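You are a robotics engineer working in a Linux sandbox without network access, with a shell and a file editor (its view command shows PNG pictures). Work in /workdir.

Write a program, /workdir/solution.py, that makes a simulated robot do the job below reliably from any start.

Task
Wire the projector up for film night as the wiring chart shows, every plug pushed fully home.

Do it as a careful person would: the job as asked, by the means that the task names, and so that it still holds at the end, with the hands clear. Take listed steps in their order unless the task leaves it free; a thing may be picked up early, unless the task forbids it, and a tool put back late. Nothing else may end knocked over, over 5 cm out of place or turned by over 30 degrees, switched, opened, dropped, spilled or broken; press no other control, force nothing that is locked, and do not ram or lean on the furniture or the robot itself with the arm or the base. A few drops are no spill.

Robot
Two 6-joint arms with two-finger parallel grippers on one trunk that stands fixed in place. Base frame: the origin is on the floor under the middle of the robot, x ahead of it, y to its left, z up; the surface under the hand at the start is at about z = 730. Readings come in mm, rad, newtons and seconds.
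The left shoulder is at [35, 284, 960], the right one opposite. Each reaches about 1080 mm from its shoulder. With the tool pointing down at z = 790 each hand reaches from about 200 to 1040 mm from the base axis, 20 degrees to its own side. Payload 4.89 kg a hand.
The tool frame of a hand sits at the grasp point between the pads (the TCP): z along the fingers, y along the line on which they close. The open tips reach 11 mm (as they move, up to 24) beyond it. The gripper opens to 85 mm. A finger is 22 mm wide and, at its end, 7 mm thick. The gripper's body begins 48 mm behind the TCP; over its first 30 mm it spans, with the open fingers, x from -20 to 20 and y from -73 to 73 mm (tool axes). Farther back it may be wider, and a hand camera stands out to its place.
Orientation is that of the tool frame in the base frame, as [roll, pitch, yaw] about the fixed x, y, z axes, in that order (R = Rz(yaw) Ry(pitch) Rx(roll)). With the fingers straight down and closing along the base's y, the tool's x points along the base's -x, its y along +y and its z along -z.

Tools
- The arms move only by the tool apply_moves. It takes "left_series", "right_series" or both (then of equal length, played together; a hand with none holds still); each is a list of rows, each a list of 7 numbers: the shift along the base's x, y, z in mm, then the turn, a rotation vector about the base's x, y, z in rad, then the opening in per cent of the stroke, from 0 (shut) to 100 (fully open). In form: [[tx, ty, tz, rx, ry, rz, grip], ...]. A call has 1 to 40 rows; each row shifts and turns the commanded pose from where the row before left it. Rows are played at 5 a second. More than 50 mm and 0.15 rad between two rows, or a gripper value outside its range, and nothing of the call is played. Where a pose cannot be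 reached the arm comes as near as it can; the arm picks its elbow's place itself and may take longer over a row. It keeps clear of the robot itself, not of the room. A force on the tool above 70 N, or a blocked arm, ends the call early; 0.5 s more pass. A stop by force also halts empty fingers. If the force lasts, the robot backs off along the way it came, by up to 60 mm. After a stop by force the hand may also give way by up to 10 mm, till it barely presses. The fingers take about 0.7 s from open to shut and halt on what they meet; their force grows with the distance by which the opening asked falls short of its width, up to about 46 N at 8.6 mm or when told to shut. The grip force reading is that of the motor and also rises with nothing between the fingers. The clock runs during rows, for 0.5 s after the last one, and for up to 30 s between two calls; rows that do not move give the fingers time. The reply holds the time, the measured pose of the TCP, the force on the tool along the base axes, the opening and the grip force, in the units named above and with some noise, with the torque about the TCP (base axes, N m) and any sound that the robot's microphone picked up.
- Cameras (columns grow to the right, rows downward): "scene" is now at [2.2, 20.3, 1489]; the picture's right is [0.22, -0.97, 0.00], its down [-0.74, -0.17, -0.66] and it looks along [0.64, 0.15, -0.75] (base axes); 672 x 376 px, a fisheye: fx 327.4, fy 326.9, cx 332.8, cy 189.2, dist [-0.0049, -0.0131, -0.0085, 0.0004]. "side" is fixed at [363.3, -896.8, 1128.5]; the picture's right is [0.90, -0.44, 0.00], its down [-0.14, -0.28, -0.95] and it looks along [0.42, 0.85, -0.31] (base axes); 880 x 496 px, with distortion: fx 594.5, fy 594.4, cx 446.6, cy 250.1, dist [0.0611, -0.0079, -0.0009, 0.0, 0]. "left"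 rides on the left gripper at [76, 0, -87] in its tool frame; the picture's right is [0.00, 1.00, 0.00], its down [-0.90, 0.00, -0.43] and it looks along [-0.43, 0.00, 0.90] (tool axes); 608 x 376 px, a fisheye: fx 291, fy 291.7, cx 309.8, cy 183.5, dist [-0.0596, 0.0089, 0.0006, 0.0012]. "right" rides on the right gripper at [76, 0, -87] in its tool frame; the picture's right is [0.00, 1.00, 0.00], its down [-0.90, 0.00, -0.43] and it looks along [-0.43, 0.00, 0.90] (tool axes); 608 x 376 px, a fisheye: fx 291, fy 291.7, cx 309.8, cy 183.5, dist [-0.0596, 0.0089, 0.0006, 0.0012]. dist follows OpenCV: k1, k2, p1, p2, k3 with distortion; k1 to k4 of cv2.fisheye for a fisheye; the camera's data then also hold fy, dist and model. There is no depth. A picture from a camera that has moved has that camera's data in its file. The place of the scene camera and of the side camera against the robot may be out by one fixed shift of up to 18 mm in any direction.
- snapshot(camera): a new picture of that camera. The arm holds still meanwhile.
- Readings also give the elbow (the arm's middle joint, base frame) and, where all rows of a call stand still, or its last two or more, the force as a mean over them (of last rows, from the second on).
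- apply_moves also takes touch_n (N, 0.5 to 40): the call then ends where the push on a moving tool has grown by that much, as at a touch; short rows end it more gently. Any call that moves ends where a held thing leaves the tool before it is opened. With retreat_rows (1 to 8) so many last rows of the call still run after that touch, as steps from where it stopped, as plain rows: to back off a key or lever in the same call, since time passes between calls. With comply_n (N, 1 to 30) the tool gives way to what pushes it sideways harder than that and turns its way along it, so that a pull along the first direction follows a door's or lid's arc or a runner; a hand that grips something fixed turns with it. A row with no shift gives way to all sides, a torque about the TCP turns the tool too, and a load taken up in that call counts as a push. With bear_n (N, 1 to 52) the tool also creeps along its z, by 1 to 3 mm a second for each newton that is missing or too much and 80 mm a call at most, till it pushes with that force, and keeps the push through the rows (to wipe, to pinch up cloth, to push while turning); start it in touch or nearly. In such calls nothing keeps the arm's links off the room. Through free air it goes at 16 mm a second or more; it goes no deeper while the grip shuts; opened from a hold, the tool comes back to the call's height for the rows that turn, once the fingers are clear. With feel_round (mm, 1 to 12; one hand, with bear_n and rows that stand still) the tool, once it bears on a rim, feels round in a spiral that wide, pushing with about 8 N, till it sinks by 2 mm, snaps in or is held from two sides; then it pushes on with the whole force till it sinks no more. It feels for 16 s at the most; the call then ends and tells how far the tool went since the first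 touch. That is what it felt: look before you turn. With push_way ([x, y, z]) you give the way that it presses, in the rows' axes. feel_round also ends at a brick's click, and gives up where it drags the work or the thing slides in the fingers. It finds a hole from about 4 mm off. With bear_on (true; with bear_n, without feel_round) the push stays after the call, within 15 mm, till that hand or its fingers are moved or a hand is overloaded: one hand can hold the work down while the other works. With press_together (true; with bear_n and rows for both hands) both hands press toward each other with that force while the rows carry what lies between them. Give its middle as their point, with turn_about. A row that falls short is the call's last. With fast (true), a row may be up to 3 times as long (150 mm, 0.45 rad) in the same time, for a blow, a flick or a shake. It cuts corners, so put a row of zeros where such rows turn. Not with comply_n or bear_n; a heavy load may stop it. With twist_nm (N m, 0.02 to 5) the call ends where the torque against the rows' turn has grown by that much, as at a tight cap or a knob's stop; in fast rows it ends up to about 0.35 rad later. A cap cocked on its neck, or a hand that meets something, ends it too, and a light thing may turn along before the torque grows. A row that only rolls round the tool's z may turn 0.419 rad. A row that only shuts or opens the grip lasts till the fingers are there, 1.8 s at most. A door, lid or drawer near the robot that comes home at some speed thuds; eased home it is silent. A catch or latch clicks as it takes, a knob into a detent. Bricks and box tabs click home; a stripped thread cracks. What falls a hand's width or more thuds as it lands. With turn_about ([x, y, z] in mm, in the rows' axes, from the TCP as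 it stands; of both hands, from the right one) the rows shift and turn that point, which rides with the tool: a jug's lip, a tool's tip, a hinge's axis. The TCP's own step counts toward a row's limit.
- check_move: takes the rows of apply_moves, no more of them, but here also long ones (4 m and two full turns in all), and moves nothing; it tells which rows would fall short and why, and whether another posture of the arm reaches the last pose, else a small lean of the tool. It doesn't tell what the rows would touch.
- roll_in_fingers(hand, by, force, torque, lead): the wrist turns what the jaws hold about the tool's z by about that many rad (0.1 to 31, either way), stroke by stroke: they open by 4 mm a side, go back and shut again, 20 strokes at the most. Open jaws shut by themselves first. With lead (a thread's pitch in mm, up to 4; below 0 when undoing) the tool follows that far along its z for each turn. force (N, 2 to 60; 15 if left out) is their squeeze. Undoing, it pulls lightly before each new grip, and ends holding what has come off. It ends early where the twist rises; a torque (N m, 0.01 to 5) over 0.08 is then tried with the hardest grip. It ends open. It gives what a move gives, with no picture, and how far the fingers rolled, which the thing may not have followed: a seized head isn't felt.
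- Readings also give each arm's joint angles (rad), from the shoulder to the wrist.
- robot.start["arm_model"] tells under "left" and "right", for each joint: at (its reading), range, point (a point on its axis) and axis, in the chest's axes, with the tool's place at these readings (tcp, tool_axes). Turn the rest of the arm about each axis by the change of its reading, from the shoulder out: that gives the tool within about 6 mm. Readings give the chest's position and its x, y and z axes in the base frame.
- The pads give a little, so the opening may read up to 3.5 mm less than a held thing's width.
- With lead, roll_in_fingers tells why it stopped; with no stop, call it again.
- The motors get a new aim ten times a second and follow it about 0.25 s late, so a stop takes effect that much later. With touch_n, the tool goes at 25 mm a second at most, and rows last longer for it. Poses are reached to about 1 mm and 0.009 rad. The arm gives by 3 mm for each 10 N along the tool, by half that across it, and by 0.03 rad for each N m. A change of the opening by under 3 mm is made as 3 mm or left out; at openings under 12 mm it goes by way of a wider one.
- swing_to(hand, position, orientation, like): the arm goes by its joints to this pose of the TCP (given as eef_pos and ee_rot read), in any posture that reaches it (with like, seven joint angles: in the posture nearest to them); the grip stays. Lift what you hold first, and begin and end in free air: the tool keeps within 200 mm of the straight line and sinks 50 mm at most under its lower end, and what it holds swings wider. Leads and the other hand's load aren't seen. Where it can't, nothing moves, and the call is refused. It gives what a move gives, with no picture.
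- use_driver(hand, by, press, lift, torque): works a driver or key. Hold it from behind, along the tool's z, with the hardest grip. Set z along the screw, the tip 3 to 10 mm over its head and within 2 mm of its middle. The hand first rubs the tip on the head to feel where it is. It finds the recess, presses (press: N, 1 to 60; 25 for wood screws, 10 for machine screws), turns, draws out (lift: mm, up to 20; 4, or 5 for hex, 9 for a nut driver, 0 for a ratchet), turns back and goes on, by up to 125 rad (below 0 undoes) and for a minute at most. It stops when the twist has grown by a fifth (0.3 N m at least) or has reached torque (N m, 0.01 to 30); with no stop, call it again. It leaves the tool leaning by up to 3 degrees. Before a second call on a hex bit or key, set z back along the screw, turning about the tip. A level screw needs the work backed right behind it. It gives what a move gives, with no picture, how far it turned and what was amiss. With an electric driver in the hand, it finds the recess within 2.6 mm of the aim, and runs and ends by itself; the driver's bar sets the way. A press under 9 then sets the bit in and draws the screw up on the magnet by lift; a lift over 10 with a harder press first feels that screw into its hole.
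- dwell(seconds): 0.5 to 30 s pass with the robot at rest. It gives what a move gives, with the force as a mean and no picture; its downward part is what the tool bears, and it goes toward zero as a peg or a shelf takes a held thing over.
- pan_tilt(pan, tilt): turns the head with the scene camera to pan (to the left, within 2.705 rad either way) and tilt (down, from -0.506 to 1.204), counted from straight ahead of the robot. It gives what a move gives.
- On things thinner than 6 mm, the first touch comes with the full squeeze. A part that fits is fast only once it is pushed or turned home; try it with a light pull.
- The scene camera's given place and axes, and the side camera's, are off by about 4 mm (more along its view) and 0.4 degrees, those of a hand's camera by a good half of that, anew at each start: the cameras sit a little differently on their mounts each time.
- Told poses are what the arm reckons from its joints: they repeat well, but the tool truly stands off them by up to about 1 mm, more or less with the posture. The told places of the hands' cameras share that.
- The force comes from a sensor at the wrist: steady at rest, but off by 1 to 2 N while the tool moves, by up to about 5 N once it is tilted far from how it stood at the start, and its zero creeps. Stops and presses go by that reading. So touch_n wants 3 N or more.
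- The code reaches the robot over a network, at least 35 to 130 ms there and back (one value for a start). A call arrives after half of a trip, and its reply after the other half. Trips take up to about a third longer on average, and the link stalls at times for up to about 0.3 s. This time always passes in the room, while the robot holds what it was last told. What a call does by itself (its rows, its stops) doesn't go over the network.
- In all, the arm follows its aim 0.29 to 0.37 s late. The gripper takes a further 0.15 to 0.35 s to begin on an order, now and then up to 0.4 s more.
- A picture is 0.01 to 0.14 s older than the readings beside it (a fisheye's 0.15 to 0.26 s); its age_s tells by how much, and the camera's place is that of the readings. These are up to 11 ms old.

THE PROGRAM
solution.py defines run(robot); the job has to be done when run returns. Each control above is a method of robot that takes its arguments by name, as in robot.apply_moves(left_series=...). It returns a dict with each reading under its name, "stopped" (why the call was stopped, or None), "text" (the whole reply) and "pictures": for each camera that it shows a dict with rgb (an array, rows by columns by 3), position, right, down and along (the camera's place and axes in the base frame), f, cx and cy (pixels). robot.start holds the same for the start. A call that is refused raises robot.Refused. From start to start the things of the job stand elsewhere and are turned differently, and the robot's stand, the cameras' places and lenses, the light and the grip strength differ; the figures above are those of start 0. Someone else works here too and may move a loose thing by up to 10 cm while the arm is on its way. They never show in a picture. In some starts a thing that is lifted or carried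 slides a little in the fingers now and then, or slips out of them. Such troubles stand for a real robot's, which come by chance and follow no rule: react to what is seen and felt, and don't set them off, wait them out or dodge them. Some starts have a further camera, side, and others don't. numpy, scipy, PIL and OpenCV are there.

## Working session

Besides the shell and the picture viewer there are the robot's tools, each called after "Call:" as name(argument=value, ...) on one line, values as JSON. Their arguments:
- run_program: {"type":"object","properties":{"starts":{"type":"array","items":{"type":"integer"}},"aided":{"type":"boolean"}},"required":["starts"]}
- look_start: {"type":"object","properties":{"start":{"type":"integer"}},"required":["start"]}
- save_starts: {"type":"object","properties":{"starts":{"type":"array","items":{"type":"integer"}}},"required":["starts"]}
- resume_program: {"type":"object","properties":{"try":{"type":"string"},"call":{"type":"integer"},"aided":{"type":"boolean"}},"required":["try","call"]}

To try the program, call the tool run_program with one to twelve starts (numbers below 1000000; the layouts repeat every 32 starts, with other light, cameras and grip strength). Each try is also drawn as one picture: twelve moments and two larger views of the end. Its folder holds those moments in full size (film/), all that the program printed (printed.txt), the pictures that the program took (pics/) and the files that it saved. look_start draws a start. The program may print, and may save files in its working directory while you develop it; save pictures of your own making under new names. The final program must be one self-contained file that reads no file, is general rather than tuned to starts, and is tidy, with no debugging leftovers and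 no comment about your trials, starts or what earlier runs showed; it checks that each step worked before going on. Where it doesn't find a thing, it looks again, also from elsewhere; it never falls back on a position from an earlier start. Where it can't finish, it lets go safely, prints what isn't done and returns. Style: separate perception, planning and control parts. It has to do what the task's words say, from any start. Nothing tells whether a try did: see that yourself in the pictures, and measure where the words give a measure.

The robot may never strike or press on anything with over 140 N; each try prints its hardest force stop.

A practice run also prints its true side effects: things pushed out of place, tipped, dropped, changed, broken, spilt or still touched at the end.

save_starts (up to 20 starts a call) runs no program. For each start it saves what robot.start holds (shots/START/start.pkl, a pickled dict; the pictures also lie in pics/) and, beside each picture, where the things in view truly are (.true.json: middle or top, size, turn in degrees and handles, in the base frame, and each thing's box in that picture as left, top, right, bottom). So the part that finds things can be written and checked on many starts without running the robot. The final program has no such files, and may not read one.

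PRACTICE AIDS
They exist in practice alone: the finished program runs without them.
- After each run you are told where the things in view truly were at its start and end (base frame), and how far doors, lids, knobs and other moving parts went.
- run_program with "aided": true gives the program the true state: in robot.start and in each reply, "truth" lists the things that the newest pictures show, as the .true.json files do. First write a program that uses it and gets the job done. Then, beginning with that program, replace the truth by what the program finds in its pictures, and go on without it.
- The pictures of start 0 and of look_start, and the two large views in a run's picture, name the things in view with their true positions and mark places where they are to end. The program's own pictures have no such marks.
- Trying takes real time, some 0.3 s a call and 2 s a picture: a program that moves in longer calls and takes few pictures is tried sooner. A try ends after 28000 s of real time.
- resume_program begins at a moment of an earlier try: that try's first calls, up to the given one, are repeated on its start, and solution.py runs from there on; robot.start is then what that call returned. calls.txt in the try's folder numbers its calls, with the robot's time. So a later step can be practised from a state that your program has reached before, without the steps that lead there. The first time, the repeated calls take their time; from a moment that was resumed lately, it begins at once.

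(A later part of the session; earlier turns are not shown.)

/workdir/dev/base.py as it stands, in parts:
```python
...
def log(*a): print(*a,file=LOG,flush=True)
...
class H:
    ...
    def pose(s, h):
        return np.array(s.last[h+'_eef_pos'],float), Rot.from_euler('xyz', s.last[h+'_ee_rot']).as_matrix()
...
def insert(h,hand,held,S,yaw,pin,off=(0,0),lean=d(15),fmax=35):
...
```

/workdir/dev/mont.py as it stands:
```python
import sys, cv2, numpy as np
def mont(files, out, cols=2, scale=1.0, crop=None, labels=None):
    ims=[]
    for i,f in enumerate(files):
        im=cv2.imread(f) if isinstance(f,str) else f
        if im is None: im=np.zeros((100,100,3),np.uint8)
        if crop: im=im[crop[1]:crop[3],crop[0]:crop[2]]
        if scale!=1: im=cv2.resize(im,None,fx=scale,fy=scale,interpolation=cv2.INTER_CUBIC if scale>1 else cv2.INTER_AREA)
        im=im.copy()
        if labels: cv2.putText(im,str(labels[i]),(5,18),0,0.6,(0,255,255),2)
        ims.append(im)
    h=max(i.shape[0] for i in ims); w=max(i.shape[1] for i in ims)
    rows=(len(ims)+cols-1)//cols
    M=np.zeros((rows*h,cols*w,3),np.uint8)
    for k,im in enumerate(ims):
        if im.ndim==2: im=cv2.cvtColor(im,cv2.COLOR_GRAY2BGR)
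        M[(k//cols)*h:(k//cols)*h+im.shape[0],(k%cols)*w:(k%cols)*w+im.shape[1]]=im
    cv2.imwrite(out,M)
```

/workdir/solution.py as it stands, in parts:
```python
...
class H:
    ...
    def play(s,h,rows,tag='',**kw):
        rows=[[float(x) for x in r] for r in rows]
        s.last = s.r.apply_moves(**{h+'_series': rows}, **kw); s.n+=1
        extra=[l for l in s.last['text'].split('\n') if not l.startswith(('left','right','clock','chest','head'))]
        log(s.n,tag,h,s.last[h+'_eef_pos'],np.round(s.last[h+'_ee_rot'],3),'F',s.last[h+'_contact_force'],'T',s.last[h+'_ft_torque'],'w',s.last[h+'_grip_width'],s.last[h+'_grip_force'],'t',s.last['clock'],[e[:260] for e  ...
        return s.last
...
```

View /workdir/view/a.png

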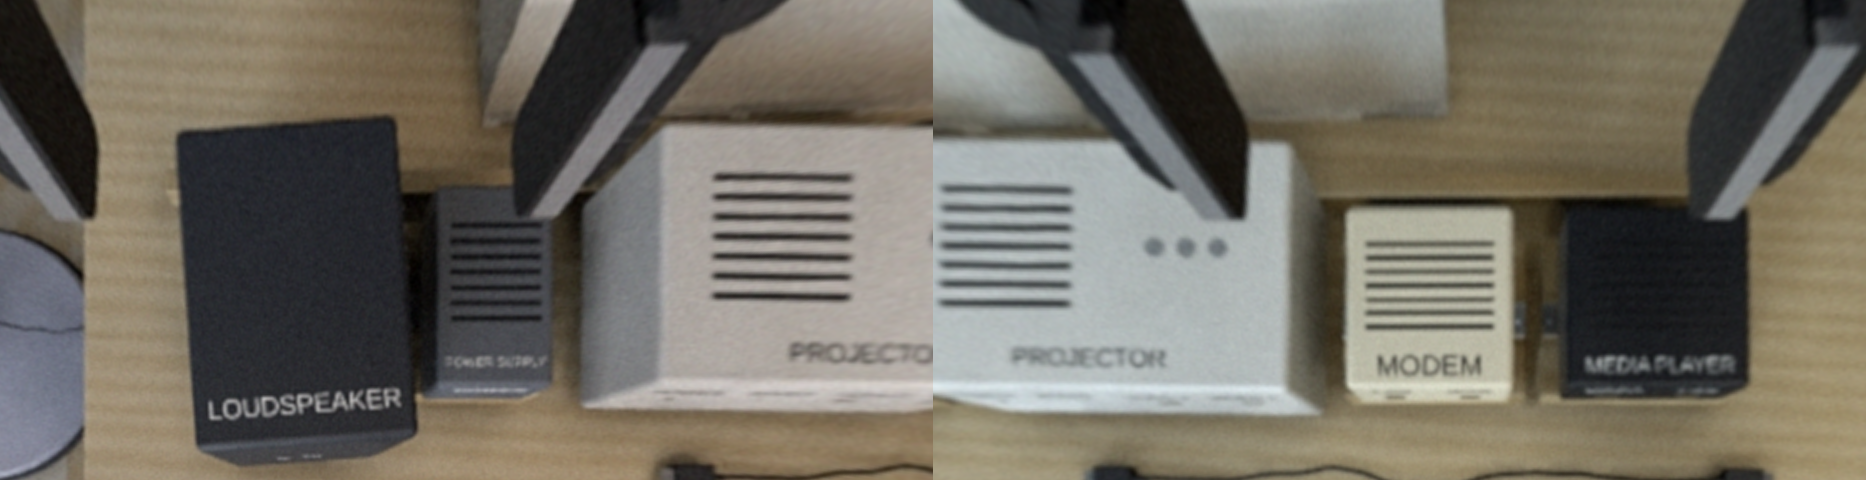

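```bash
cd /workdir; python3 - <<'E'
import re
for l in open('runs/007_start0/log.txt'):
    m=re.match(r"(left|right) (\S+) (\S+) (\S+) (\S+) \{.*?'text': ['\"](.*?)['\"],",l)
    if not m: continue
    sg=1 if m[1]=='left' else -1
    rows=[int(x) for x in re.findall(r'\d+',m[6].split('(')[0])]
    ok=[sg*(600-30*(i-1)) for i in range(1,41) if i not in rows]
    print(m.groups()[:5],'ok y',(min(ok),max(ok),len(ok)) if ok else None, m[6].split('(',1)[-1][:90])
E
```

```text
('left', '0', '15', '802', '640') ok y (-330, 600, 32) row 33: joint 3 at its end (1 is at the shoulder); short by 15.0 mm and 0.0 rad; no clear 
('left', '0', '15', '802', '760') ok y (-240, 600, 29) row 30: joint 3 at its end (1 is at the shoulder); short by 21.0 mm and 0.0 rad; no clear 
('left', '0', '15', '802', '880') ok y (-90, 600, 24) row 25: joint 3 at its end (1 is at the shoulder); short by 11.0 mm and 0.0 rad; no clear 
('left', '90', '15', '756', '640') ok y (-240, 600, 29) row 30: joint 3 at its end (1 is at the shoulder); short by 31.0 mm and 0.0 rad; no clear 
('left', '90', '15', '756', '760') ok y (-120, 600, 25) row 26: joint 3 at its end (1 is at the shoulder); short by 27.0 mm and 0.0 rad; no clear 
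('left', '90', '15', '756', '880') ok y (60, 600, 19) row 20: joint 3 at its end (1 is at the shoulder); short by 21.0 mm and 0.0 rad; no clear 
('left', '-90', '15', '756', '640') ok y (-360, 600, 33) row 34: joint 3 at its end (1 is at the shoulder); short by 26.0 mm and 0.0 rad; no clear 
('left', '-90', '15', '756', '760') ok y (-240, 600, 29) row 30: joint 3 at its end (1 is at the shoulder); short by 21.0 mm and 0.0 rad; no clear 
('left', '-90', '15', '756', '880') ok y (-60, 600, 23) row 24: joint 3 at its end (1 is at the shoulder); short by 11.0 mm and 0.0 rad; no clear 
('left', '90', '15', '880', '640') ok y (-210, 600, 28) row 29: joint 3 at its end (1 is at the shoulder); short by 22.0 mm and 0.0 rad; no clear 
('left', '90', '15', '880', '760') ok y (-90, 600, 24) row 25: joint 3 at its end (1 is at the shoulder); short by 21.0 mm and 0.0 rad; no clear 
('left', '90', '15', '880', '880') ok y (90, 600, 18) row 19: joint 3 at its end (1 is at the shoulder); short by 21.0 mm and 0.0 rad; no clear 
('left', '-90', '15', '880', '640') ok y (-330, 600, 32) row 33: joint 3 at its end (1 is at the shoulder); short by 10.0 mm and 0.0 rad; no clear 
('left', '-90', '15', '880', '760') ok y (-210, 600, 28) row 29: joint 3 at its end (1 is at the shoulder); short by 8.0 mm and 0.0 rad; no clear p
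('left', '-90', '15', '880', '880') ok y (-30, 600, 22) row 23: joint 3 at its end (1 is at the shoulder); short by 11.0 mm and 0.0 rad; no clear 
('right', '0', '15', '802', '640') ok y (-600, 330, 32) row 33: joint 3 at its end (1 is at the shoulder); short by 12.0 mm and 0.0 rad; no clear 
('right', '0', '15', '802', '760') ok y (-600, 240, 29) row 30: joint 3 at its end (1 is at the shoulder); short by 20.0 mm and 0.0 rad; no clear 
('right', '0', '15', '802', '880') ok y (-600, 90, 24) row 25: joint 3 at its end (1 is at the shoulder); short by 10.0 mm and 0.0 rad; no clear 
('right', '90', '15', '756', '640') ok y (-600, 360, 33) row 34: joint 3 at its end (1 is at the shoulder); short by 25.0 mm and 0.0 rad; no clear 
('right', '90', '15', '756', '760') ok y (-600, 240, 29) row 30: joint 3 at its end (1 is at the shoulder); short by 20.0 mm and 0.0 rad; no clear 
('right', '90', '15', '756', '880') ok y (-600, 60, 23) row 24: joint 3 at its end (1 is at the shoulder); short by 11.0 mm and 0.0 rad; no clear 
('right', '-90', '15', '756', '640') ok y (-600, 240, 29) row 30: joint 3 at its end (1 is at the shoulder); short by 31.0 mm and 0.0 rad; no clear 
('right', '-90', '15', '756', '760') ok y (-600, 120, 25) row 26: joint 3 at its end (1 is at the shoulder); short by 26.0 mm and 0.0 rad; no clear 
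('right', '-90', '15', '756', '880') ok y (-600, -60, 19) row 20: joint 3 at its end (1 is at the shoulder); short by 19.0 mm and 0.0 rad; no clear 
('right', '90', '15', '880', '640') ok y (-600, 330, 32) row 33: joint 3 at its end (1 is at the shoulder); short by 10.0 mm and 0.0 rad; no clear 
('right', '90', '15', '880', '760') ok y (-600, 210, 28) row 29: joint 3 at its end (1 is at the shoulder); short by 7.0 mm and 0.0 rad; no clear p
('right', '90', '15', '880', '880') ok y (-600, 30, 22) row 23: joint 3 at its end (1 is at the shoulder); short by 11.0 mm and 0.0 rad; no clear 
('right', '-90', '15', '880', '640') ok y (-600, 210, 28) row 29: joint 3 at its end (1 is at the shoulder); short by 22.0 mm and 0.0 rad; no clear 
('right', '-90', '15', '880', '760') ok y (-600, 90, 24) row 25: joint 3 at its end (1 is at the shoulder); short by 21.0 mm and 0.0 rad; no clear 
('right', '-90', '15', '880', '880') ok y (-600, -90, 18) row 19: joint 3 at its end (1 is at the shoulder); short by 21.0 mm and 0.0 rad; no clear 
```

```bash
cd /workdir; python3 - <<'E'
import cv2,numpy as np,glob
fs=glob.glob('shots/*/pics/000_left.png')+glob.glob('shots/*/pics/000_right.png')
A=np.array([cv2.imread(f).max(2) for f in fs]).astype(float)
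m=np.percentile(A,60,axis=0)
im=cv2.cvtColor(np.clip(m*1.5,0,255).astype(np.uint8),cv2.COLOR_GRAY2BGR)
im=cv2.resize(im,None,fx=1.5,fy=1.5)
for x in range(0,608,50): cv2.line(im,(int(x*1.5),0),(int(x*1.5),564),(0,120,0),1); cv2.putText(im,str(x),(int(x*1.5),12),0,.4,(0,0,255))
for y in range(0,376,50): cv2.line(im,(0,int(y*1.5)),(912,int(y*1.5)),(0,120,0),1); cv2.putText(im,str(y),(0,int(y*1.5)),0,.4,(0,0,255))
g=cv2.imread('runs/004_start0/pics/038_left.png'); g=cv2.resize(g,None,fx=1.5,fy=1.5)
for x in range(0,608,50): cv2.line(g,(int(x*1.5),0),(int(x*1.5),564),(0,120,0),1)
for y in range(0,376,50): cv2.line(g,(0,int(y*1.5)),(912,int(y*1.5)),(0,120,0),1)
cv2.imwrite('view/a.png',np.hstack([im,g]))
E
```

```text
(no output)
```

View /workdir/view/a.png

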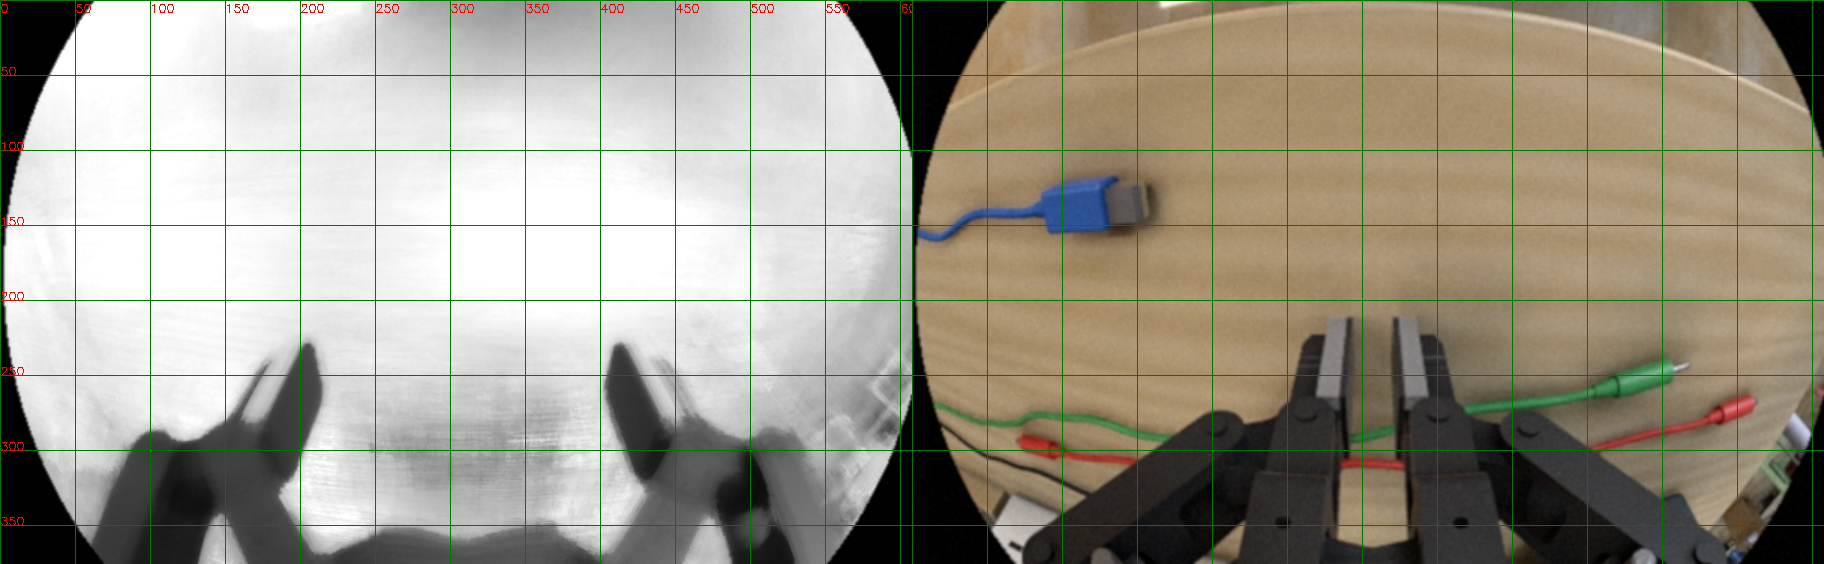

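```bash
cd /workdir; mkdir -p parts; cat > parts/10_model.py <<'E'
"""Wires the projector up as the wiring chart shows.

Lengths are in mm, forces in N and angles in rad; places are in the robot's base frame.
A heading is an angle about the upright axis, counted from the base's x.
"""
from dataclasses import dataclass, replace
from functools import lru_cache

import cv2
import numpy as np
from scipy import ndimage
from scipy.optimize import least_squares
from scipy.spatial.transform import Rotation

# =============================================================================
# What the things and the robot look like
# =============================================================================

HANDS = ("left", "right")
UP = np.array([0.0, 0.0, 1.0])
TABLE_Z = 730.0


@dataclass(frozen=True)
class PlugShape:
    """A plug in its own frame: the origin in the middle of its body, x toward the pin."""
    width: float
    height: float
    pin: float
    round: bool
    socket: str


PLUGS = {
    "red": PlugShape(12.0, 12.0, 10.0, True, "POWER"),
    "green": PlugShape(11.0, 11.0, 14.0, True, "AUDIO"),
    "black": PlugShape(21.0, 12.0, 9.0, False, "VIDEO"),
    "blue": PlugShape(16.0, 14.0, 13.0, False, "LAN"),
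}
HALF_BODY = 15.0
BOOT_END = -25.0
LEAD_WIDTH = 4.0


@dataclass(frozen=True)
class DeviceShape:
    """A device seen from its front. Sockets are given by their place to the right of the middle."""
    sockets: tuple
    light_print: bool
    width: float
    depth: float
    height: float
    plinth: bool


DEVICES = {
    "PROJECTOR": DeviceShape((("POWER", -89.5), ("AUDIO", -30.8), ("VIDEO 1", 29.6), ("VIDEO 2", 89.7)),
                             False, 250, 171, 93, False),
    "LOUDSPEAKER": DeviceShape((("AUDIO", 0.0),), True, 110, 159, 153, False),
    "POWER SUPPLY": DeviceShape((("POWER", 0.0),), True, 74, 135, 80, True),
    "MODEM": DeviceShape((("LAN", -25.5), ("WAN", 25.5)), False, 106, 125, 79, True),
    "MEDIA PLAYER": DeviceShape((("VIDEO", -27.0), ("LAN", 27.0)), True, 112, 120, 77, True),
}
SOCKET_HEIGHT = 52.0
PLINTH_HEIGHT, PLINTH_SIDE, PLINTH_FRONT = 34.0, 12.0, 5.0
SOCKET_HOLES = {"POWER": (5.8, 5.8), "AUDIO": (3.9, 3.9), "VIDEO": (14.3, 4.9),
                "LAN": (12.1, 8.5), "WAN": (12.1, 8.5)}
SOCKET_RIM = 1.0
LABEL_EM, LABEL_RISE = 12.2, 17.5

# Bold sans capitals: the advance and the strokes' corners, in hundredths of an em.
GLYPHS = {
    "A": (72, "8,-3 35,69 37,69 64,-3; 19,23 53,23"),
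    "C": (72, "63,52 54,62 39,65 23,61 13,48 11,34 13,21 23,8 39,4 54,8 64,19"),
    "D": (72, "14,-3 14,72; 14,63 36,63 51,58 59,47 61,34 59,22 51,10 37,6 14,6"),
    "E": (67, "14,-3 14,72; 14,63 56,63; 14,35 53,35; 14,6 58,6"),
    "I": (28, "14,-3 14,72"),
    "J": (56, "22,63 41,63; 41,72 41,20 37,8 26,4 15,8 9,17"),
    "K": (72, "14,-3 14,72; 62,72 16,29; 34,42 66,-3"),
    "L": (61, "14,-3 14,72; 14,6 53,6"),
    "M": (83, "13,-3 13,69 17,69 41,2 43,2 67,69 70,69 70,-3"),
    "N": (72, "13,-3 13,69 16,69 56,0 59,0 59,72"),
    "O": (78, "39,65 23,61 14,50 11,34 14,19 23,8 39,4 55,8 64,19 67,34 64,50 55,61 39,65"),
    "P": (67, "14,-3 14,72; 14,63 40,63 52,58 56,47 52,35 40,30 14,30"),
    "R": (72, "14,-3 14,72; 14,63 44,63 56,58 60,48 56,37 44,32 14,32; 42,32 63,-3"),
    "S": (67, "54,54 47,62 33,65 19,62 13,51 19,41 47,31 56,20 50,8 34,4 18,7 10,17"),
    "T": (61, "6,63 55,63; 30,63 30,-3"),
    "U": (72, "13,72 13,25 18,10 36,4 53,10 59,25 59,72"),
    "V": (67, "7,72 32,0 35,0 60,72"),
    "W": (94, "7,72 24,0 27,0 46,69 48,69 67,0 70,0 87,72"),
    "Y": (67, "8,72 33,28 59,72; 33,28 33,-3"),
    "1": (56, "11,51 29,64; 30,72 30,-3; 11,5 48,5"),
    "2": (56, "11,52 17,62 28,65 40,61 44,51 38,38 18,22 10,8; 9,6 47,6"),
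    " ": (28, ""),
}
CAP_HEIGHT, STROKE = 69, 14

FINGER_WIDTH, FINGER_THICKNESS, FULL_OPENING = 22.0, 7.0, 85.0
CAMERA_IN_TOOL = np.array([76.0, 0.0, -87.0])
CAMERA_TILT = np.radians(25.5)


# =============================================================================
# Geometry
# =============================================================================

def ahead(heading):
    return np.array([np.cos(heading), np.sin(heading), 0.0])


def rightward(heading):
    return np.array([np.sin(heading), -np.cos(heading), 0.0])


def heading_of(vector):
    return np.arctan2(vector[1], vector[0])


def wrapped(angle):
    return (angle + np.pi) % (2 * np.pi) - np.pi


def turned(heading, pitch=0.0):
    """The frame whose x points along the heading, raised by pitch."""
    return Rotation.from_euler("yz", [-pitch, heading]).as_matrix()


def tool_axes(heading, lean):
    """Fingers down and leaning toward the heading, with the camera behind them."""
    return turned(heading, lean) @ np.diag([-1.0, 1.0, -1.0])


def grid(centre, right, down, width, height, step):
    """Points of a flat patch, as rows by columns by 3."""
    across, along = ((np.arange(n) - (n - 1) / 2) * step
                     for n in (round(width / step), round(height / step)))
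    return centre + across[None, :, None] * right + along[:, None, None] * down


@dataclass
class Face:
    """A device's front: its middle at socket height, and the heading into the device."""
    name: str
    middle: np.ndarray
    heading: float
    score: float = 0.0

    @property
    def shape(self):
        return DEVICES[self.name]

    def point(self, right, up=0.0):
        return self.middle + right * rightward(self.heading) + up * UP

    def socket(self, label):
        return self.point(dict(self.shape.sockets)[label])


@dataclass
class Plug:
    colour: str
    middle: np.ndarray
    heading: float
    pitch: float = 0.0
    score: float = 0.0

    @property
    def shape(self):
        return PLUGS[self.colour]

    @property
    def axes(self):
        return turned(self.heading, self.pitch)

    def point(self, along):
        return self.middle + along * self.axes[:, 0]

E
cat > parts/20_cameras.py <<'E'

# =============================================================================
# Perception: pictures
# =============================================================================

class View:
    """A picture of a hand's fisheye camera, whose mount is off by a shift and a turn."""

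    def __init__(self, picture, opening, mount=np.zeros(6)):
        self.rgb = np.asarray(picture["rgb"], np.float32)
        self.grey = self.rgb.mean(axis=2)
        self.focus = np.array([picture["f"], picture["fy"]], float)
        self.centre = np.array([picture["cx"], picture["cy"]], float)
        self.lens = np.array(picture["dist"][:4], float)
        u, _, v = np.linalg.svd(np.array([picture[k] for k in ("right", "down", "along")], float))
        self.told_axes = u @ v
        self.told_place = np.array(picture["position"], float)
        self.clear = self._clear_of_gripper(opening)
        self.set_mount(mount)

    def set_mount(self, mount):
        self.place = self.told_place + mount[:3] @ self.told_axes
        self.axes = Rotation.from_rotvec(mount[3:]).as_matrix() @ self.told_axes

    def _clear_of_gripper(self, opening):
        rows, columns = np.indices(self.grey.shape)
        aside, below = np.abs(columns - self.centre[0]), rows - self.centre[1]
        inner = 1.15 * opening - 18
        tip = 14 + 18 * (opening / FULL_OPENING) ** 2
        finger = (below > tip) & (aside > inner) & (aside < inner + 56 + 0.5 * (below - tip))
        links = (below > 78) & (aside > inner) & (aside < inner + 150 + 1.2 * (below - 78))
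        return ~(finger | links | (below > 155) | (np.hypot(aside, below) > 292))

    def project(self, points):
        local = (points - self.place) @ self.axes.T
        radius = np.hypot(local[..., 0], local[..., 1]) + 1e-9
        angle = np.arctan2(radius, local[..., 2])
        bent = angle * np.polyval([*self.lens[::-1], 1.0], np.minimum(angle, 1.4) ** 2)
        return local[..., :2] * (bent / radius)[..., None] * self.focus + self.centre

    def sample(self, image, points):
        """The image's values at the points, and whether each of them is in view."""
        pixels = self.project(points).astype(np.float32)
        seen = cv2.remap(self.clear.astype(np.uint8), pixels, None, cv2.INTER_NEAREST) > 0
        return cv2.remap(image, pixels, None, cv2.INTER_LINEAR), seen


def best_match(image, template):
    """The template's best correlation, and where: from the image's middle, in pixels."""
    scores = cv2.matchTemplate(image, template, cv2.TM_CCOEFF_NORMED)
    row, column = np.unravel_index(np.argmax(scores), scores.shape)

    def vertex(line, k):
        if not 0 < k < len(line) - 1:
            return k
        return k + 0.5 * (line[k + 1] - line[k - 1]) / (2 * line[k] - line[k + 1] - line[k - 1] + 1e-9)

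    place = np.array([vertex(scores[row], column), vertex(scores[:, column], row)])
    return scores[row, column], place - (np.array(scores.shape[::-1]) - 1) / 2


@lru_cache(maxsize=None)
def lettering(text, stroke=STROKE):
    """The text's ink at 100 pixels an em."""
    ink = np.zeros((CAP_HEIGHT + 1, sum(GLYPHS[letter][0] for letter in text)), np.uint8)
    left = 0
    for letter in text:
        advance, strokes = GLYPHS[letter]
        for line in filter(None, strokes.split(";")):
            corners = np.array([corner.split(",") for corner in line.split()], int)
            corners = (corners * [1, -1] + [left, CAP_HEIGHT]).astype(np.int32)
            cv2.polylines(ink, [corners], False, 1, stroke - 1)
        left += advance
    return ink.astype(np.float32)

E
cat > parts/30_sockets.py <<'E'

# =============================================================================
# Perception: devices and their sockets
# =============================================================================

FINE = 0.125


@dataclass(frozen=True)
class Mark:
    """A part of a socket's drawing: its middle from the socket's, and its size."""
    right: float
    up: float
    width: float
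    height: float


def label_width(label):
    return lettering(label).shape[1] * LABEL_EM / 100


def whole_mark(label):
    return Mark(0.0, 8.0, 2 * round(label_width(label) / 2) + 4.0, 32.0)


def hole_mark(label):
    width, height = SOCKET_HOLES[label.split()[0]]
    return Mark(0.0, 0.0, 2 * round(width / 2) + 8.0, 2 * round(height / 2) + 8.0)


def fine_marks(label):
    half = round(label_width(label) / 2) + 2.0
    return [hole_mark(label)] + [Mark(side * half / 2, LABEL_RISE, half, 12.0) for side in (-1, 1)]


@lru_cache(maxsize=None)
def socket_drawing(label, light_print, mark, step):
    """How the mark looks from straight ahead: brighter than the case above 0, darker below."""
    points = grid(np.array([mark.right, mark.up]), np.array([1, 0]), np.array([0, -1]),
                  mark.width, mark.height, FINE)
    right, up = points[..., 0], points[..., 1]
    ink = lettering(label)
    scale = 100 / LABEL_EM
    text = ndimage.map_coordinates(ink, [(LABEL_RISE - up) * scale + (ink.shape[0] - 1) / 2,
                                         right * scale + (ink.shape[1] - 1) / 2], order=1)
    width, height = SOCKET_HOLES[label.split()[0]]
    if width == height:
        outside = np.hypot(right, up) - width / 2
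    else:
        outside = np.maximum(np.abs(right) - width / 2, np.abs(up) - height / 2)
    print_tone, rim_tone, hole_tone = (1.0, 0.4, -0.2) if light_print else (-1.0, -0.45, -1.1)
    drawing = np.select([outside < 0, outside < SOCKET_RIM], [hole_tone, rim_tone], text * print_tone)
    drawing = cv2.GaussianBlur(drawing.astype(np.float32), (0, 0), max(0.5, 0.7 * step) / FINE)
    return cv2.resize(drawing, (round(mark.width / step), round(mark.height / step)),
                      interpolation=cv2.INTER_AREA)


@dataclass
class Sighting:
    """Where a view shows a point of a face."""
    view: View
    right: float
    up: float
    pixel: np.ndarray
    score: float


def sight_mark(view, face, label, mark, radius, step=0.5):
    """Looks for a mark within the radius of where the face's pose puts it."""
    right = dict(face.shape.sockets)[label] + mark.right
    points = grid(face.point(right, mark.up), rightward(face.heading), -UP,
                  mark.width + 2 * radius, mark.height + 2 * radius, step)
    patch, seen = view.sample(view.grey, points)
    margin = round(radius / step)
    if seen[margin:-margin, margin:-margin].mean() < 0.85:
        return None
    patch[~seen] = np.median(patch[seen])
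    score, shift = best_match(patch, socket_drawing(label, face.shape.light_print, mark, step))
    found = face.point(right + shift[0] * step, mark.up - shift[1] * step)
    return Sighting(view, right, mark.up, view.project(found), score)


def sight_face(views, face, radius, fine):
    sightings = [sight_mark(view, face, label, mark, radius)
                 for view in views for label, _ in face.shape.sockets
                 for mark in (fine_marks(label) if fine else [whole_mark(label)])]
    return [s for s in sightings if s]


def solve_face(sightings, face, with_mount=False):
    """The pose, and if asked the camera's mount, that explain the sightings best."""
    views = {s.view for s in sightings}

    def posed(x):
        return replace(face, middle=x[:3].copy(), heading=x[3])

    def misfit(x):
        trial = posed(x)
        priors = [(x[2] - TABLE_Z - SOCKET_HEIGHT) / (3.0 if with_mount else 0.8), (x[3] - face.heading) / 0.15]
        if with_mount:
            for view in views:
                view.set_mount(x[4:])
            priors += [*(x[4:7] / 2.5), *(x[7:] / 0.005)]
        errors = [(s.view.project(trial.point(s.right, s.up)) - s.pixel) / 0.3 for s in sightings]
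        return np.concatenate([np.ravel(errors), priors])

    first = np.r_[face.middle, face.heading, np.zeros(6 if with_mount else 0)]
    scale = np.array([1, 1, 1, 0.01, 1, 1, 1, 0.005, 0.005, 0.005])[:len(first)]
    best = least_squares(misfit, first, loss="soft_l1", x_scale=scale).x
    misfit(best)
    return posed(best), best[4:]


def fit_face(views, face, with_mount=False):
    """Sharpens a face's pose. Gives it with its score, or None; and the camera's mount."""
    mount = None
    for radius, fine, least in ((12, False, 0.5), (4, False, 0.55), (2, True, 0.65), (2, True, 0.65)):
        sightings = [s for s in sight_face(views, face, radius, fine) if s.score > least]
        if len(sightings) < (2 if fine else 1):
            return None, None
        face, mount = solve_face(sightings, face, with_mount)
    per_socket = {}
    for s in sight_face(views, face, 1, False):
        per_socket[s.right] = max(per_socket.get(s.right, 0.0), s.score)
    if 2 * len(per_socket) < len(face.shape.sockets) or not per_socket:
        return None, None
    return replace(face, score=float(np.mean(list(per_socket.values())))), mount


def guess_faces(view, names):
    """Sweeps upright strips at socket height through the view; gives the likeliest poses by device."""
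    step, length = 1.0, 560
    distances = np.arange(110.0, 400.0, 2.0)
    band = whole_mark("POWER")
    rows, band_z = round(band.height / step), TABLE_Z + SOCKET_HEIGHT + band.up
    guesses = {name: [] for name in names}
    for heading in np.radians(np.arange(-36, 37, 9)):
        right, into = rightward(heading), ahead(heading)
        foot = np.array([*view.place[:2], band_z])
        strips = np.concatenate([grid(foot + d * into, right, -UP, length, band.height, step) for d in distances])
        image, seen = view.sample(view.grey, strips)
        image[~seen] = np.median(image)
        for name in names:
            shape = DEVICES[name]
            for label, place in shape.sockets[:2]:
                drawing = socket_drawing(label, shape.light_print, whole_mark(label), step)
                scores = cv2.matchTemplate(image, drawing, cv2.TM_CCOEFF_NORMED)[::rows]
                k, column = np.unravel_index(np.argmax(scores), scores.shape)
                aside = (column - (scores.shape[1] - 1) / 2) * step
                middle = foot + distances[k] * into + (aside - place) * right - band.up * UP
                guesses[name].append(Face(name, middle, heading, scores[k, column]))
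    return guesses


def find_faces(views, names):
    """The fronts of those of the named devices that the views show."""
    guesses = [guess_faces(view, names) for view in views]
    faces = {}
    for name in names:
        likeliest = sorted((g for by_name in guesses for g in by_name[name]), key=lambda g: -g.score)[:4]
        fitted = [face for face, _ in (fit_face(views, g) for g in likeliest) if face]
        best = max(fitted, key=lambda face: face.score, default=None)
        if best and best.score > 0.62:
            faces[name] = best
    return faces

E
cat > dev/lib.py <<'E'
import glob, json, cv2, numpy as np, sys, os, pickle
src=''.join(open(f).read() for f in sorted(glob.glob('/workdir/parts/*.py')))
open('/tmp/sol_mod.py','w').write(src)
sys.path.insert(0,'/tmp'); sys.path.insert(0,'/workdir/dev')
from sol_mod import *
from mont import mont
np.set_printoptions(suppress=True,precision=2,linewidth=170)
def load(f,opening=85,mount=np.zeros(6)):
    f=f[:-4] if f.endswith('.png') else f
    d=json.load(open(f+'.json')); d['rgb']=cv2.imread(f+'.png')[:,:,::-1]
    return View(d,opening,mount)
E
cat > /tmp/t.py <<'E'
import sys,time; sys.path.insert(0,'dev')
from lib import *
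P='runs/004_start0/pics/'
t=time.time()
F=find_faces([load(P+'004_left'),load(P+'011_left')],list(DEVICES))
print(time.time()-t)
for f in F.values(): print(f)
ims=[]
for hand in HANDS:
    vs=[load(f) for f in sorted(glob.glob(P+f'*{hand}.png'))[1:11]]
    t=time.time(); f,m=fit_face(vs,F['PROJECTOR'],True); print(f,m[:3],np.degrees(m[3:]),time.time()-t)
    for l,_ in f.shape.sockets:
        print(l,[round(float(s.score),2) for v in vs[3:4] for mk in fine_marks(l)+[whole_mark(l)] for s in [sight_mark(v,f,l,mk,2)] if s])
    im,_=vs[3].sample(vs[3].grey,grid(f.point(0,8),rightward(f.heading),-UP,250,32,.2)); ims.append(im.astype(np.uint8))
ims.append(np.hstack([cv2.resize((socket_drawing(l,False,whole_mark(l),.25)*100+150).astype(np.uint8),None,fx=1.25,fy=1.25) for l in ('POWER','AUDIO','VIDEO 1','VIDEO 2','LAN','WAN')]))
ims.append(cv2.resize((lettering('PROJECTOR MEDIA PLAYER MODEM SUPPLY K')*255).astype(np.uint8),None,fx=.5,fy=.5))
mont(ims,'view/a.png',1)
E
python3 /tmp/t.py
```

```text
12.193151473999023
Face(name='PROJECTOR', middle=array([875.23, -63.62, 780.69]), heading=np.float64(-0.013087130296258949), score=0.9465599656105042)
Face(name='LOUDSPEAKER', middle=array([878.04, 157.72, 781.13]), heading=np.float64(-1.3119213140927494e-08), score=0.7057406902313232)
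Face(name='POWER SUPPLY', middle=array([878.18, 154.11, 780.61]), heading=np.float64(-0.0012837507529787798), score=0.8669829368591309)
Face(name='MODEM', middle=array([ 879.47, -281.78,  780.09]), heading=np.float64(-0.025556376631629966), score=0.9250702857971191)
Face(name='PROJECTOR', middle=array([875.92, -62.43, 780.68]), heading=np.float64(-0.019255346935446567), score=0.952823281288147) [ 0.3  -1.5   1.42] [ 0.43 -0.15 -0.24] 0.8730354309082031
POWER [1.0, 0.95, 0.94, 0.94]
AUDIO [1.0, 0.96, 0.96, 0.95]
VIDEO 1 [0.99, 0.95, 0.96, 0.95]
VIDEO 2 [0.99, 0.95, 0.96, 0.95]
Face(name='PROJECTOR', middle=array([877.14, -62.36, 780.39]), heading=np.float64(-0.01389976566457204), score=0.9485877752304077) [-2.15  1.43 -1.96] [ 0.07 -0.34 -0.17] 0.8536503314971924
POWER [0.99, 0.94, 0.96, 0.94]
AUDIO [0.99, 0.96, 0.97, 0.97]
VIDEO 1 [0.99, 0.95, 0.98, 0.94]
VIDEO 2 [0.99, 0.93, 0.96, 0.93]
```

View /workdir/view/a.png

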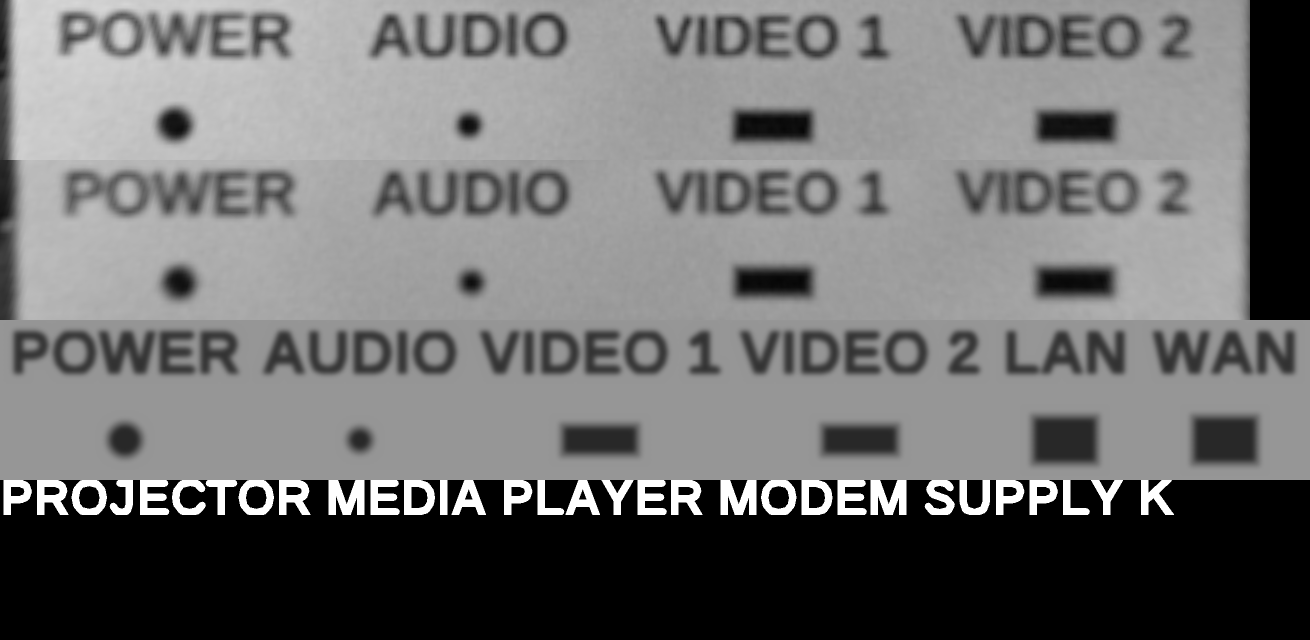

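```bash
cd /workdir; cat > parts/70_control.py <<'E'

# =============================================================================
# Control
# =============================================================================

@dataclass(frozen=True)
class Pose:
    """Where a hand's grasp point is, which way the hand faces and how far its fingers lean that way."""
    place: np.ndarray
    heading: float
    lean: float

    @property
    def axes(self):
        return tool_axes(self.heading, self.lean)

    def shifted(self, shift):
        return replace(self, place=self.place + shift)

    def toward(self, other, part):
        return Pose(self.place + part * (other.place - self.place),
                    self.heading + part * (other.heading - self.heading),
                    self.lean + part * (other.lean - self.lean))


def pose_of(place, axes):
    heading = wrapped(heading_of(axes[:, 1]) - np.pi / 2)
    return Pose(place, heading, np.arctan2(axes[:, 2] @ ahead(heading), -axes[2, 2]))


class Hand:
    """One arm with its gripper and camera. It keeps track of the pose that the arm was told."""

    def __init__(self, body, name):
        self.body, self.name = body, name
        self.side = 1 if name == "left" else -1
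        self.mount = np.zeros(6)
        self.asked_opening = FULL_OPENING
        self.forget_aim()

    def _reading(self, name):
        return self.body.reading[f"{self.name}_{name}"]

    @property
    def place(self):
        return np.array(self._reading("eef_pos"), float)

    @property
    def axes(self):
        return Rotation.from_euler("xyz", self._reading("ee_rot")).as_matrix()

    @property
    def force(self):
        return np.array(self._reading("contact_force"), float)

    @property
    def opening(self):
        return float(self._reading("grip_width"))

    @property
    def aim(self):
        return pose_of(self.aim_place, self.aim_axes)

    def forget_aim(self):
        self.aim_place, self.aim_axes = self.place, self.axes

    def still_row(self):
        return [0.0] * 6 + [float(np.clip(100 * self.asked_opening / FULL_OPENING, 0, 100))]

    def rows_through(self, poses, step):
        """Rows that lead through the poses; the aim moves on to the last one."""
        rows = []
        for goal in poses:
            start = self.aim
            turn = abs(goal.heading - start.heading) + abs(goal.lean - start.lean)
            count = max(1, int(np.ceil(max(np.linalg.norm(goal.place - start.place) / step,
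                                           turn / min(0.12, step / 100)))))
            for k in range(1, count + 1):
                pose = start.toward(goal, k / count)
                twist = Rotation.from_matrix(pose.axes @ self.aim_axes.T).as_rotvec()
                rows.append([*map(float, pose.place - self.aim_place), *map(float, twist), self.still_row()[6]])
                self.aim_place, self.aim_axes = pose.place, pose.axes
        return rows

    def go(self, *poses, step=40.0, settle=0, **guards):
        """Moves through the poses; tells whether it got there unstopped."""
        return self.body.play({self: self.rows_through(poses, step)}, settle, **guards)

    def shift(self, shift, **options):
        return self.go(self.aim.shifted(shift), **options)

    def grip(self, opening):
        self.asked_opening = opening
        self.body.play({self: [self.still_row()]}, settle=2)

    def rest(self):
        self.body.play({self: []}, settle=3)

    def look(self):
        picture = self.body.robot.snapshot(camera=self.name)["pictures"][self.name]
        return View(picture, self.opening, self.mount)

    def look_from(self, *poses, **options):
        self.go(*poses, settle=3, **options)
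        return self.look()


class Body:
    """Plays the hands' rows and keeps the newest readings and the sounds."""

    def __init__(self, robot):
        self.robot, self.reading = robot, robot.start
        self.sounds = []
        self.hands = [Hand(self, name) for name in HANDS]

    def other(self, hand):
        return next(h for h in self.hands if h is not hand)

    def go(self, goals, settle=0):
        """Moves several hands at once, each through its poses."""
        return self.play({hand: hand.rows_through(poses, 40.0) for hand, poses in goals.items()}, settle)

    def play(self, rows, settle=0, **guards):
        length = max(map(len, rows.values())) + settle
        rows = {hand: series + [hand.still_row()] * (length - len(series)) for hand, series in rows.items()}
        for first in range(0, length, 40):
            series = {f"{hand.name}_series": part[first:first + 40] for hand, part in rows.items()}
            self.reading = self.robot.apply_moves(**series, **guards)
            self.sounds += [line for line in self.reading["text"].splitlines() if line.startswith("heard")]
            if self.reading["stopped"]:
                for hand in rows:
                    hand.forget_aim()
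                return False
        for hand in rows:
            if np.linalg.norm(hand.force) < 4.0:
                hand.aim_place = hand.aim_place + 0.25 * (hand.place - hand.aim_place)
        return True

E
cat > parts/50_reach.py <<'E'

# =============================================================================
# Planning: where the hands can go
# =============================================================================

class Reach:
    """How much stretch an arm has left at a pose, from the robot's own arm model."""

    def __init__(self, start, name):
        model = start["arm_model"][name]
        points = np.array(model["point"]) + start["chest position"]
        normal, wrist_axis = np.array(model["axis"][1]), np.array(model["axis"][5])
        tcp, along = np.array(model["tcp"]) + start["chest position"], np.array(model["tool_axes"][2])

        def in_plane(link):
            return np.linalg.norm(link - (link @ normal) * normal)

        self.pivot = points[0]
        self.length = in_plane(points[3] - points[1]) + in_plane(points[4] - points[3])
        self.wrist_link = abs((points[6] - points[5]) @ wrist_axis)
        self.tool_length = abs((tcp - points[5]) @ along)
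        self.offset = (tcp - self.tool_length * along - self.pivot) @ normal

    def spare(self, pose):
        along = pose.axes[:, 2]
        wrist = pose.place - self.tool_length * along - self.pivot
        swing = heading_of(wrist) - np.arcsin(np.clip(self.offset / np.hypot(*wrist[:2]), -1, 1))
        if abs(pose.heading - swing) > 2.8:
            return -np.inf
        link = np.cross(along, -rightward(swing))
        wrist = wrist - self.wrist_link * link / np.linalg.norm(link)
        return self.length - np.hypot(wrist @ ahead(swing), wrist[2])


def viewpoint(target, heading, lean, distance, above_axis=0.0):
    """The pose whose camera sees the target at that distance, so far ahead of its axis."""
    slope = lean + CAMERA_TILT + above_axis
    camera = target - distance * (np.sin(slope) * ahead(heading) - np.cos(slope) * UP)
    return Pose(camera - tool_axes(heading, lean) @ CAMERA_IN_TOOL, heading, lean)

E
cat > dev/harness.py <<'E'

# ---- development harness
import pickle as _pk, time as _time
_LOG=open('log.txt','w')
def log(*a): print(*a,file=_LOG,flush=True)
np.set_printoptions(suppress=True,precision=2,linewidth=200)
_VIEWS=[]
class _Spy:
    def __init__(s,r): s._r=r; s.start=r.start; s.Refused=r.Refused; s.n=0; s.truth=r.start.get('truth')
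    def __getattr__(s,name):
        def call(**kw):
            s.n+=1
            r=getattr(s._r,name)(**kw)
            s.truth=r.get('truth',s.truth)
            if name=='apply_moves':
                for h in HANDS:
                    if h+'_series' in kw:
                        extra=[l[:110] for l in r['text'].split('\n') if not l.startswith(('left','right','clock','chest','head'))]
                        p=pose_of(np.array(r[h+'_eef_pos']),Rotation.from_euler('xyz',r[h+'_ee_rot']).as_matrix())
                        log(f"#{s.n} t{r['clock']} {h[0]} n{len(kw[h+'_series'])}",r[h+'_eef_pos'],'h%.1f l%.1f'%(np.degrees(p.heading),np.degrees(p.lean)),'F',r[h+'_contact_force'],'w',r[h+'_grip_width'],{k:v for k,v in kw.items() if 'series' not in k and k not in('push_way','turn_about')} or '',extra or '')
            elif name=='snapshot': log(f'#{s.n} snap',kw['camera'],'view',len(_VIEWS))
            return r
        return call
_look=Hand.look
def _look2(self):
    pic=self.body.robot.snapshot(camera=self.name)["pictures"][self.name]
    k=len(_VIEWS); _VIEWS.append(1)
    d={a:b for a,b in pic.items() if a!='rgb'}
    _pk.dump(dict(pic=d,png=cv2.imencode('.png',pic['rgb'])[1],opening=self.opening,mount=self.mount,hand=self.name,place=self.place,axes=self.axes,truth=self.body.robot.truth),open(f'v{k:03d}.pkl','wb'))
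    return View(pic,self.opening,self.mount)
Hand.look=_look2
_run=run
def run(robot):
    _run(_Spy(robot))
E
cat >> dev/lib.py <<'E'
def view(run,k,mount=None):
    d=pickle.load(open(glob.glob(f'/workdir/runs/{run}*/v{k:03d}.pkl')[0] if not os.path.isdir(f'/workdir/runs/{run}') else f'/workdir/runs/{run}/v{k:03d}.pkl','rb'))
    pic=dict(d['pic'],rgb=cv2.imdecode(d['png'],1))
    v=View(pic,d['opening'],d['mount'] if mount is None else mount); v.d=d
    return v
def bgr(a): return np.clip(a,0,255).astype(np.uint8)[...,::-1] if a.ndim==3 else np.clip(a,0,255).astype(np.uint8)
E
cat > /tmp/exp.py <<'E'
def run(robot):
    d=np.radians
    body=Body(robot); L,R=body.hands
    reach={h:Reach(robot.start,h.name) for h in body.hands}
    P=lambda x,y,z,h=0,l=0: Pose(np.array([x,y,z],float),d(h),d(l))
    body.go({L:[P(716,200,993)],R:[P(716,-330,993)]},3); L.look(); R.look()
    body.go({L:[P(730,280,920,0,42)],R:[P(730,-370,920,0,42)]},3); vs=[L.look(),R.look()]
    body.go({L:[P(730,80,920,0,42)],R:[P(650,-520,1000)]},3); vs+=[L.look()]
    body.go({L:[P(600,480,1000)],R:[P(730,-150,920,0,42)]},3); vs+=[R.look()]
    F=find_faces(vs,list(DEVICES))
    for f in F.values(): log(f)
    f=F['PROJECTOR']
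    for h in (R,L):
        o=body.other(h)
        if h is L: o.go(P(600,-520,1000))
        vs=[]
        for hd,l,dist,ab in ((0,45,230,0),(-38,35,230,-3),(-38,5,230,0),(0,0,210,0),(38,5,230,0),(38,35,230,-3),(0,30,170,8),(0,15,230,-15)):
            p=viewpoint(f.point(-h.side*50,10),f.heading+d(hd),d(l),dist,d(ab))
            while reach[h].spare(p)<15: p=p.shifted(np.array([-7,7*h.side,0]))
            vs.append(h.look_from(p))
        g,m=fit_face(vs,f,True); log(h.name,g,m[:3],np.degrees(m[3:])); h.mount=m
        h.look_from(viewpoint(f.point(0,190)+ahead(f.heading)*290,f.heading,d(55),330,d(-5)))
    L.go(P(600,480,1000))
E
cat parts/*.py /tmp/exp.py dev/harness.py > solution.py; python3 - <<'E'
import sys; sys.path.insert(0,'dev')
from lib import *
st=pickle.load(open('shots/0/start.pkl','rb'))
for h in HANDS:
    r=Reach(st,h); print(vars(r),[r.spare(Pose(np.array([880,y,802.]),0,.26)) for y in (-120,-90,90,120)])
f=Face('PROJECTOR',np.array([877,-62,782.]),0);d=np.radians
for hd,l,dist,ab in ((0,45,230,0),(-38,35,230,-3),(-38,5,230,0),(0,0,210,0),(38,5,230,0),(38,35,230,-3),(0,30,170,8),(0,15,230,-15)):
    p=viewpoint(f.point(-50,10),f.heading+d(hd),d(l),dist,d(ab)); print(p.place,Reach(st,'left').spare(p))
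print(viewpoint(f.point(0,190)+ahead(f.heading)*290,f.heading,d(55),330,d(-5)))
E
```

```text
{'pivot': array([ 59.9, 420. , 960.1]), 'length': np.float64(817.0435738115698), 'wrist_link': np.float64(100.01027999999998), 'tool_length': np.float64(241.99374), 'offset': np.float64(-134.02855814339597)} [np.float64(-8.205952595369126), np.float64(8.96761187991217), np.float64(96.41539146762284), np.float64(108.01777456365164)]
{'pivot': array([  59.9, -420. ,  960.1]), 'length': np.float64(816.9779583118534), 'wrist_link': np.float64(99.99578000000001), 'tool_length': np.float64(242.07347000000004), 'offset': np.float64(134.05017909615046)} [np.float64(107.95524619717139), np.float64(96.35259967935656), np.float64(8.903035313414989), np.float64(-8.270840691582407)]
[775.45 -12.   861.  ] 209.81967623585103
[812.52  38.38 887.9 ] 201.72350378549152
[850.65   8.59 910.13] 34.77196177483165
[862.59 -12.   894.54] -3.784622733085371
[850.65 -32.59 910.13] 1.9215745621239648
[812.52 -62.38 887.9 ] 59.862658932928866
[834.18 -12.   830.51] 132.99413980189001
[873.91 -12.   935.23] 35.65632150529359
Pose(place=array([ 962.37,  -62.  , 1066.98]), heading=0, lean=np.float64(0.9599310885968813))
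```

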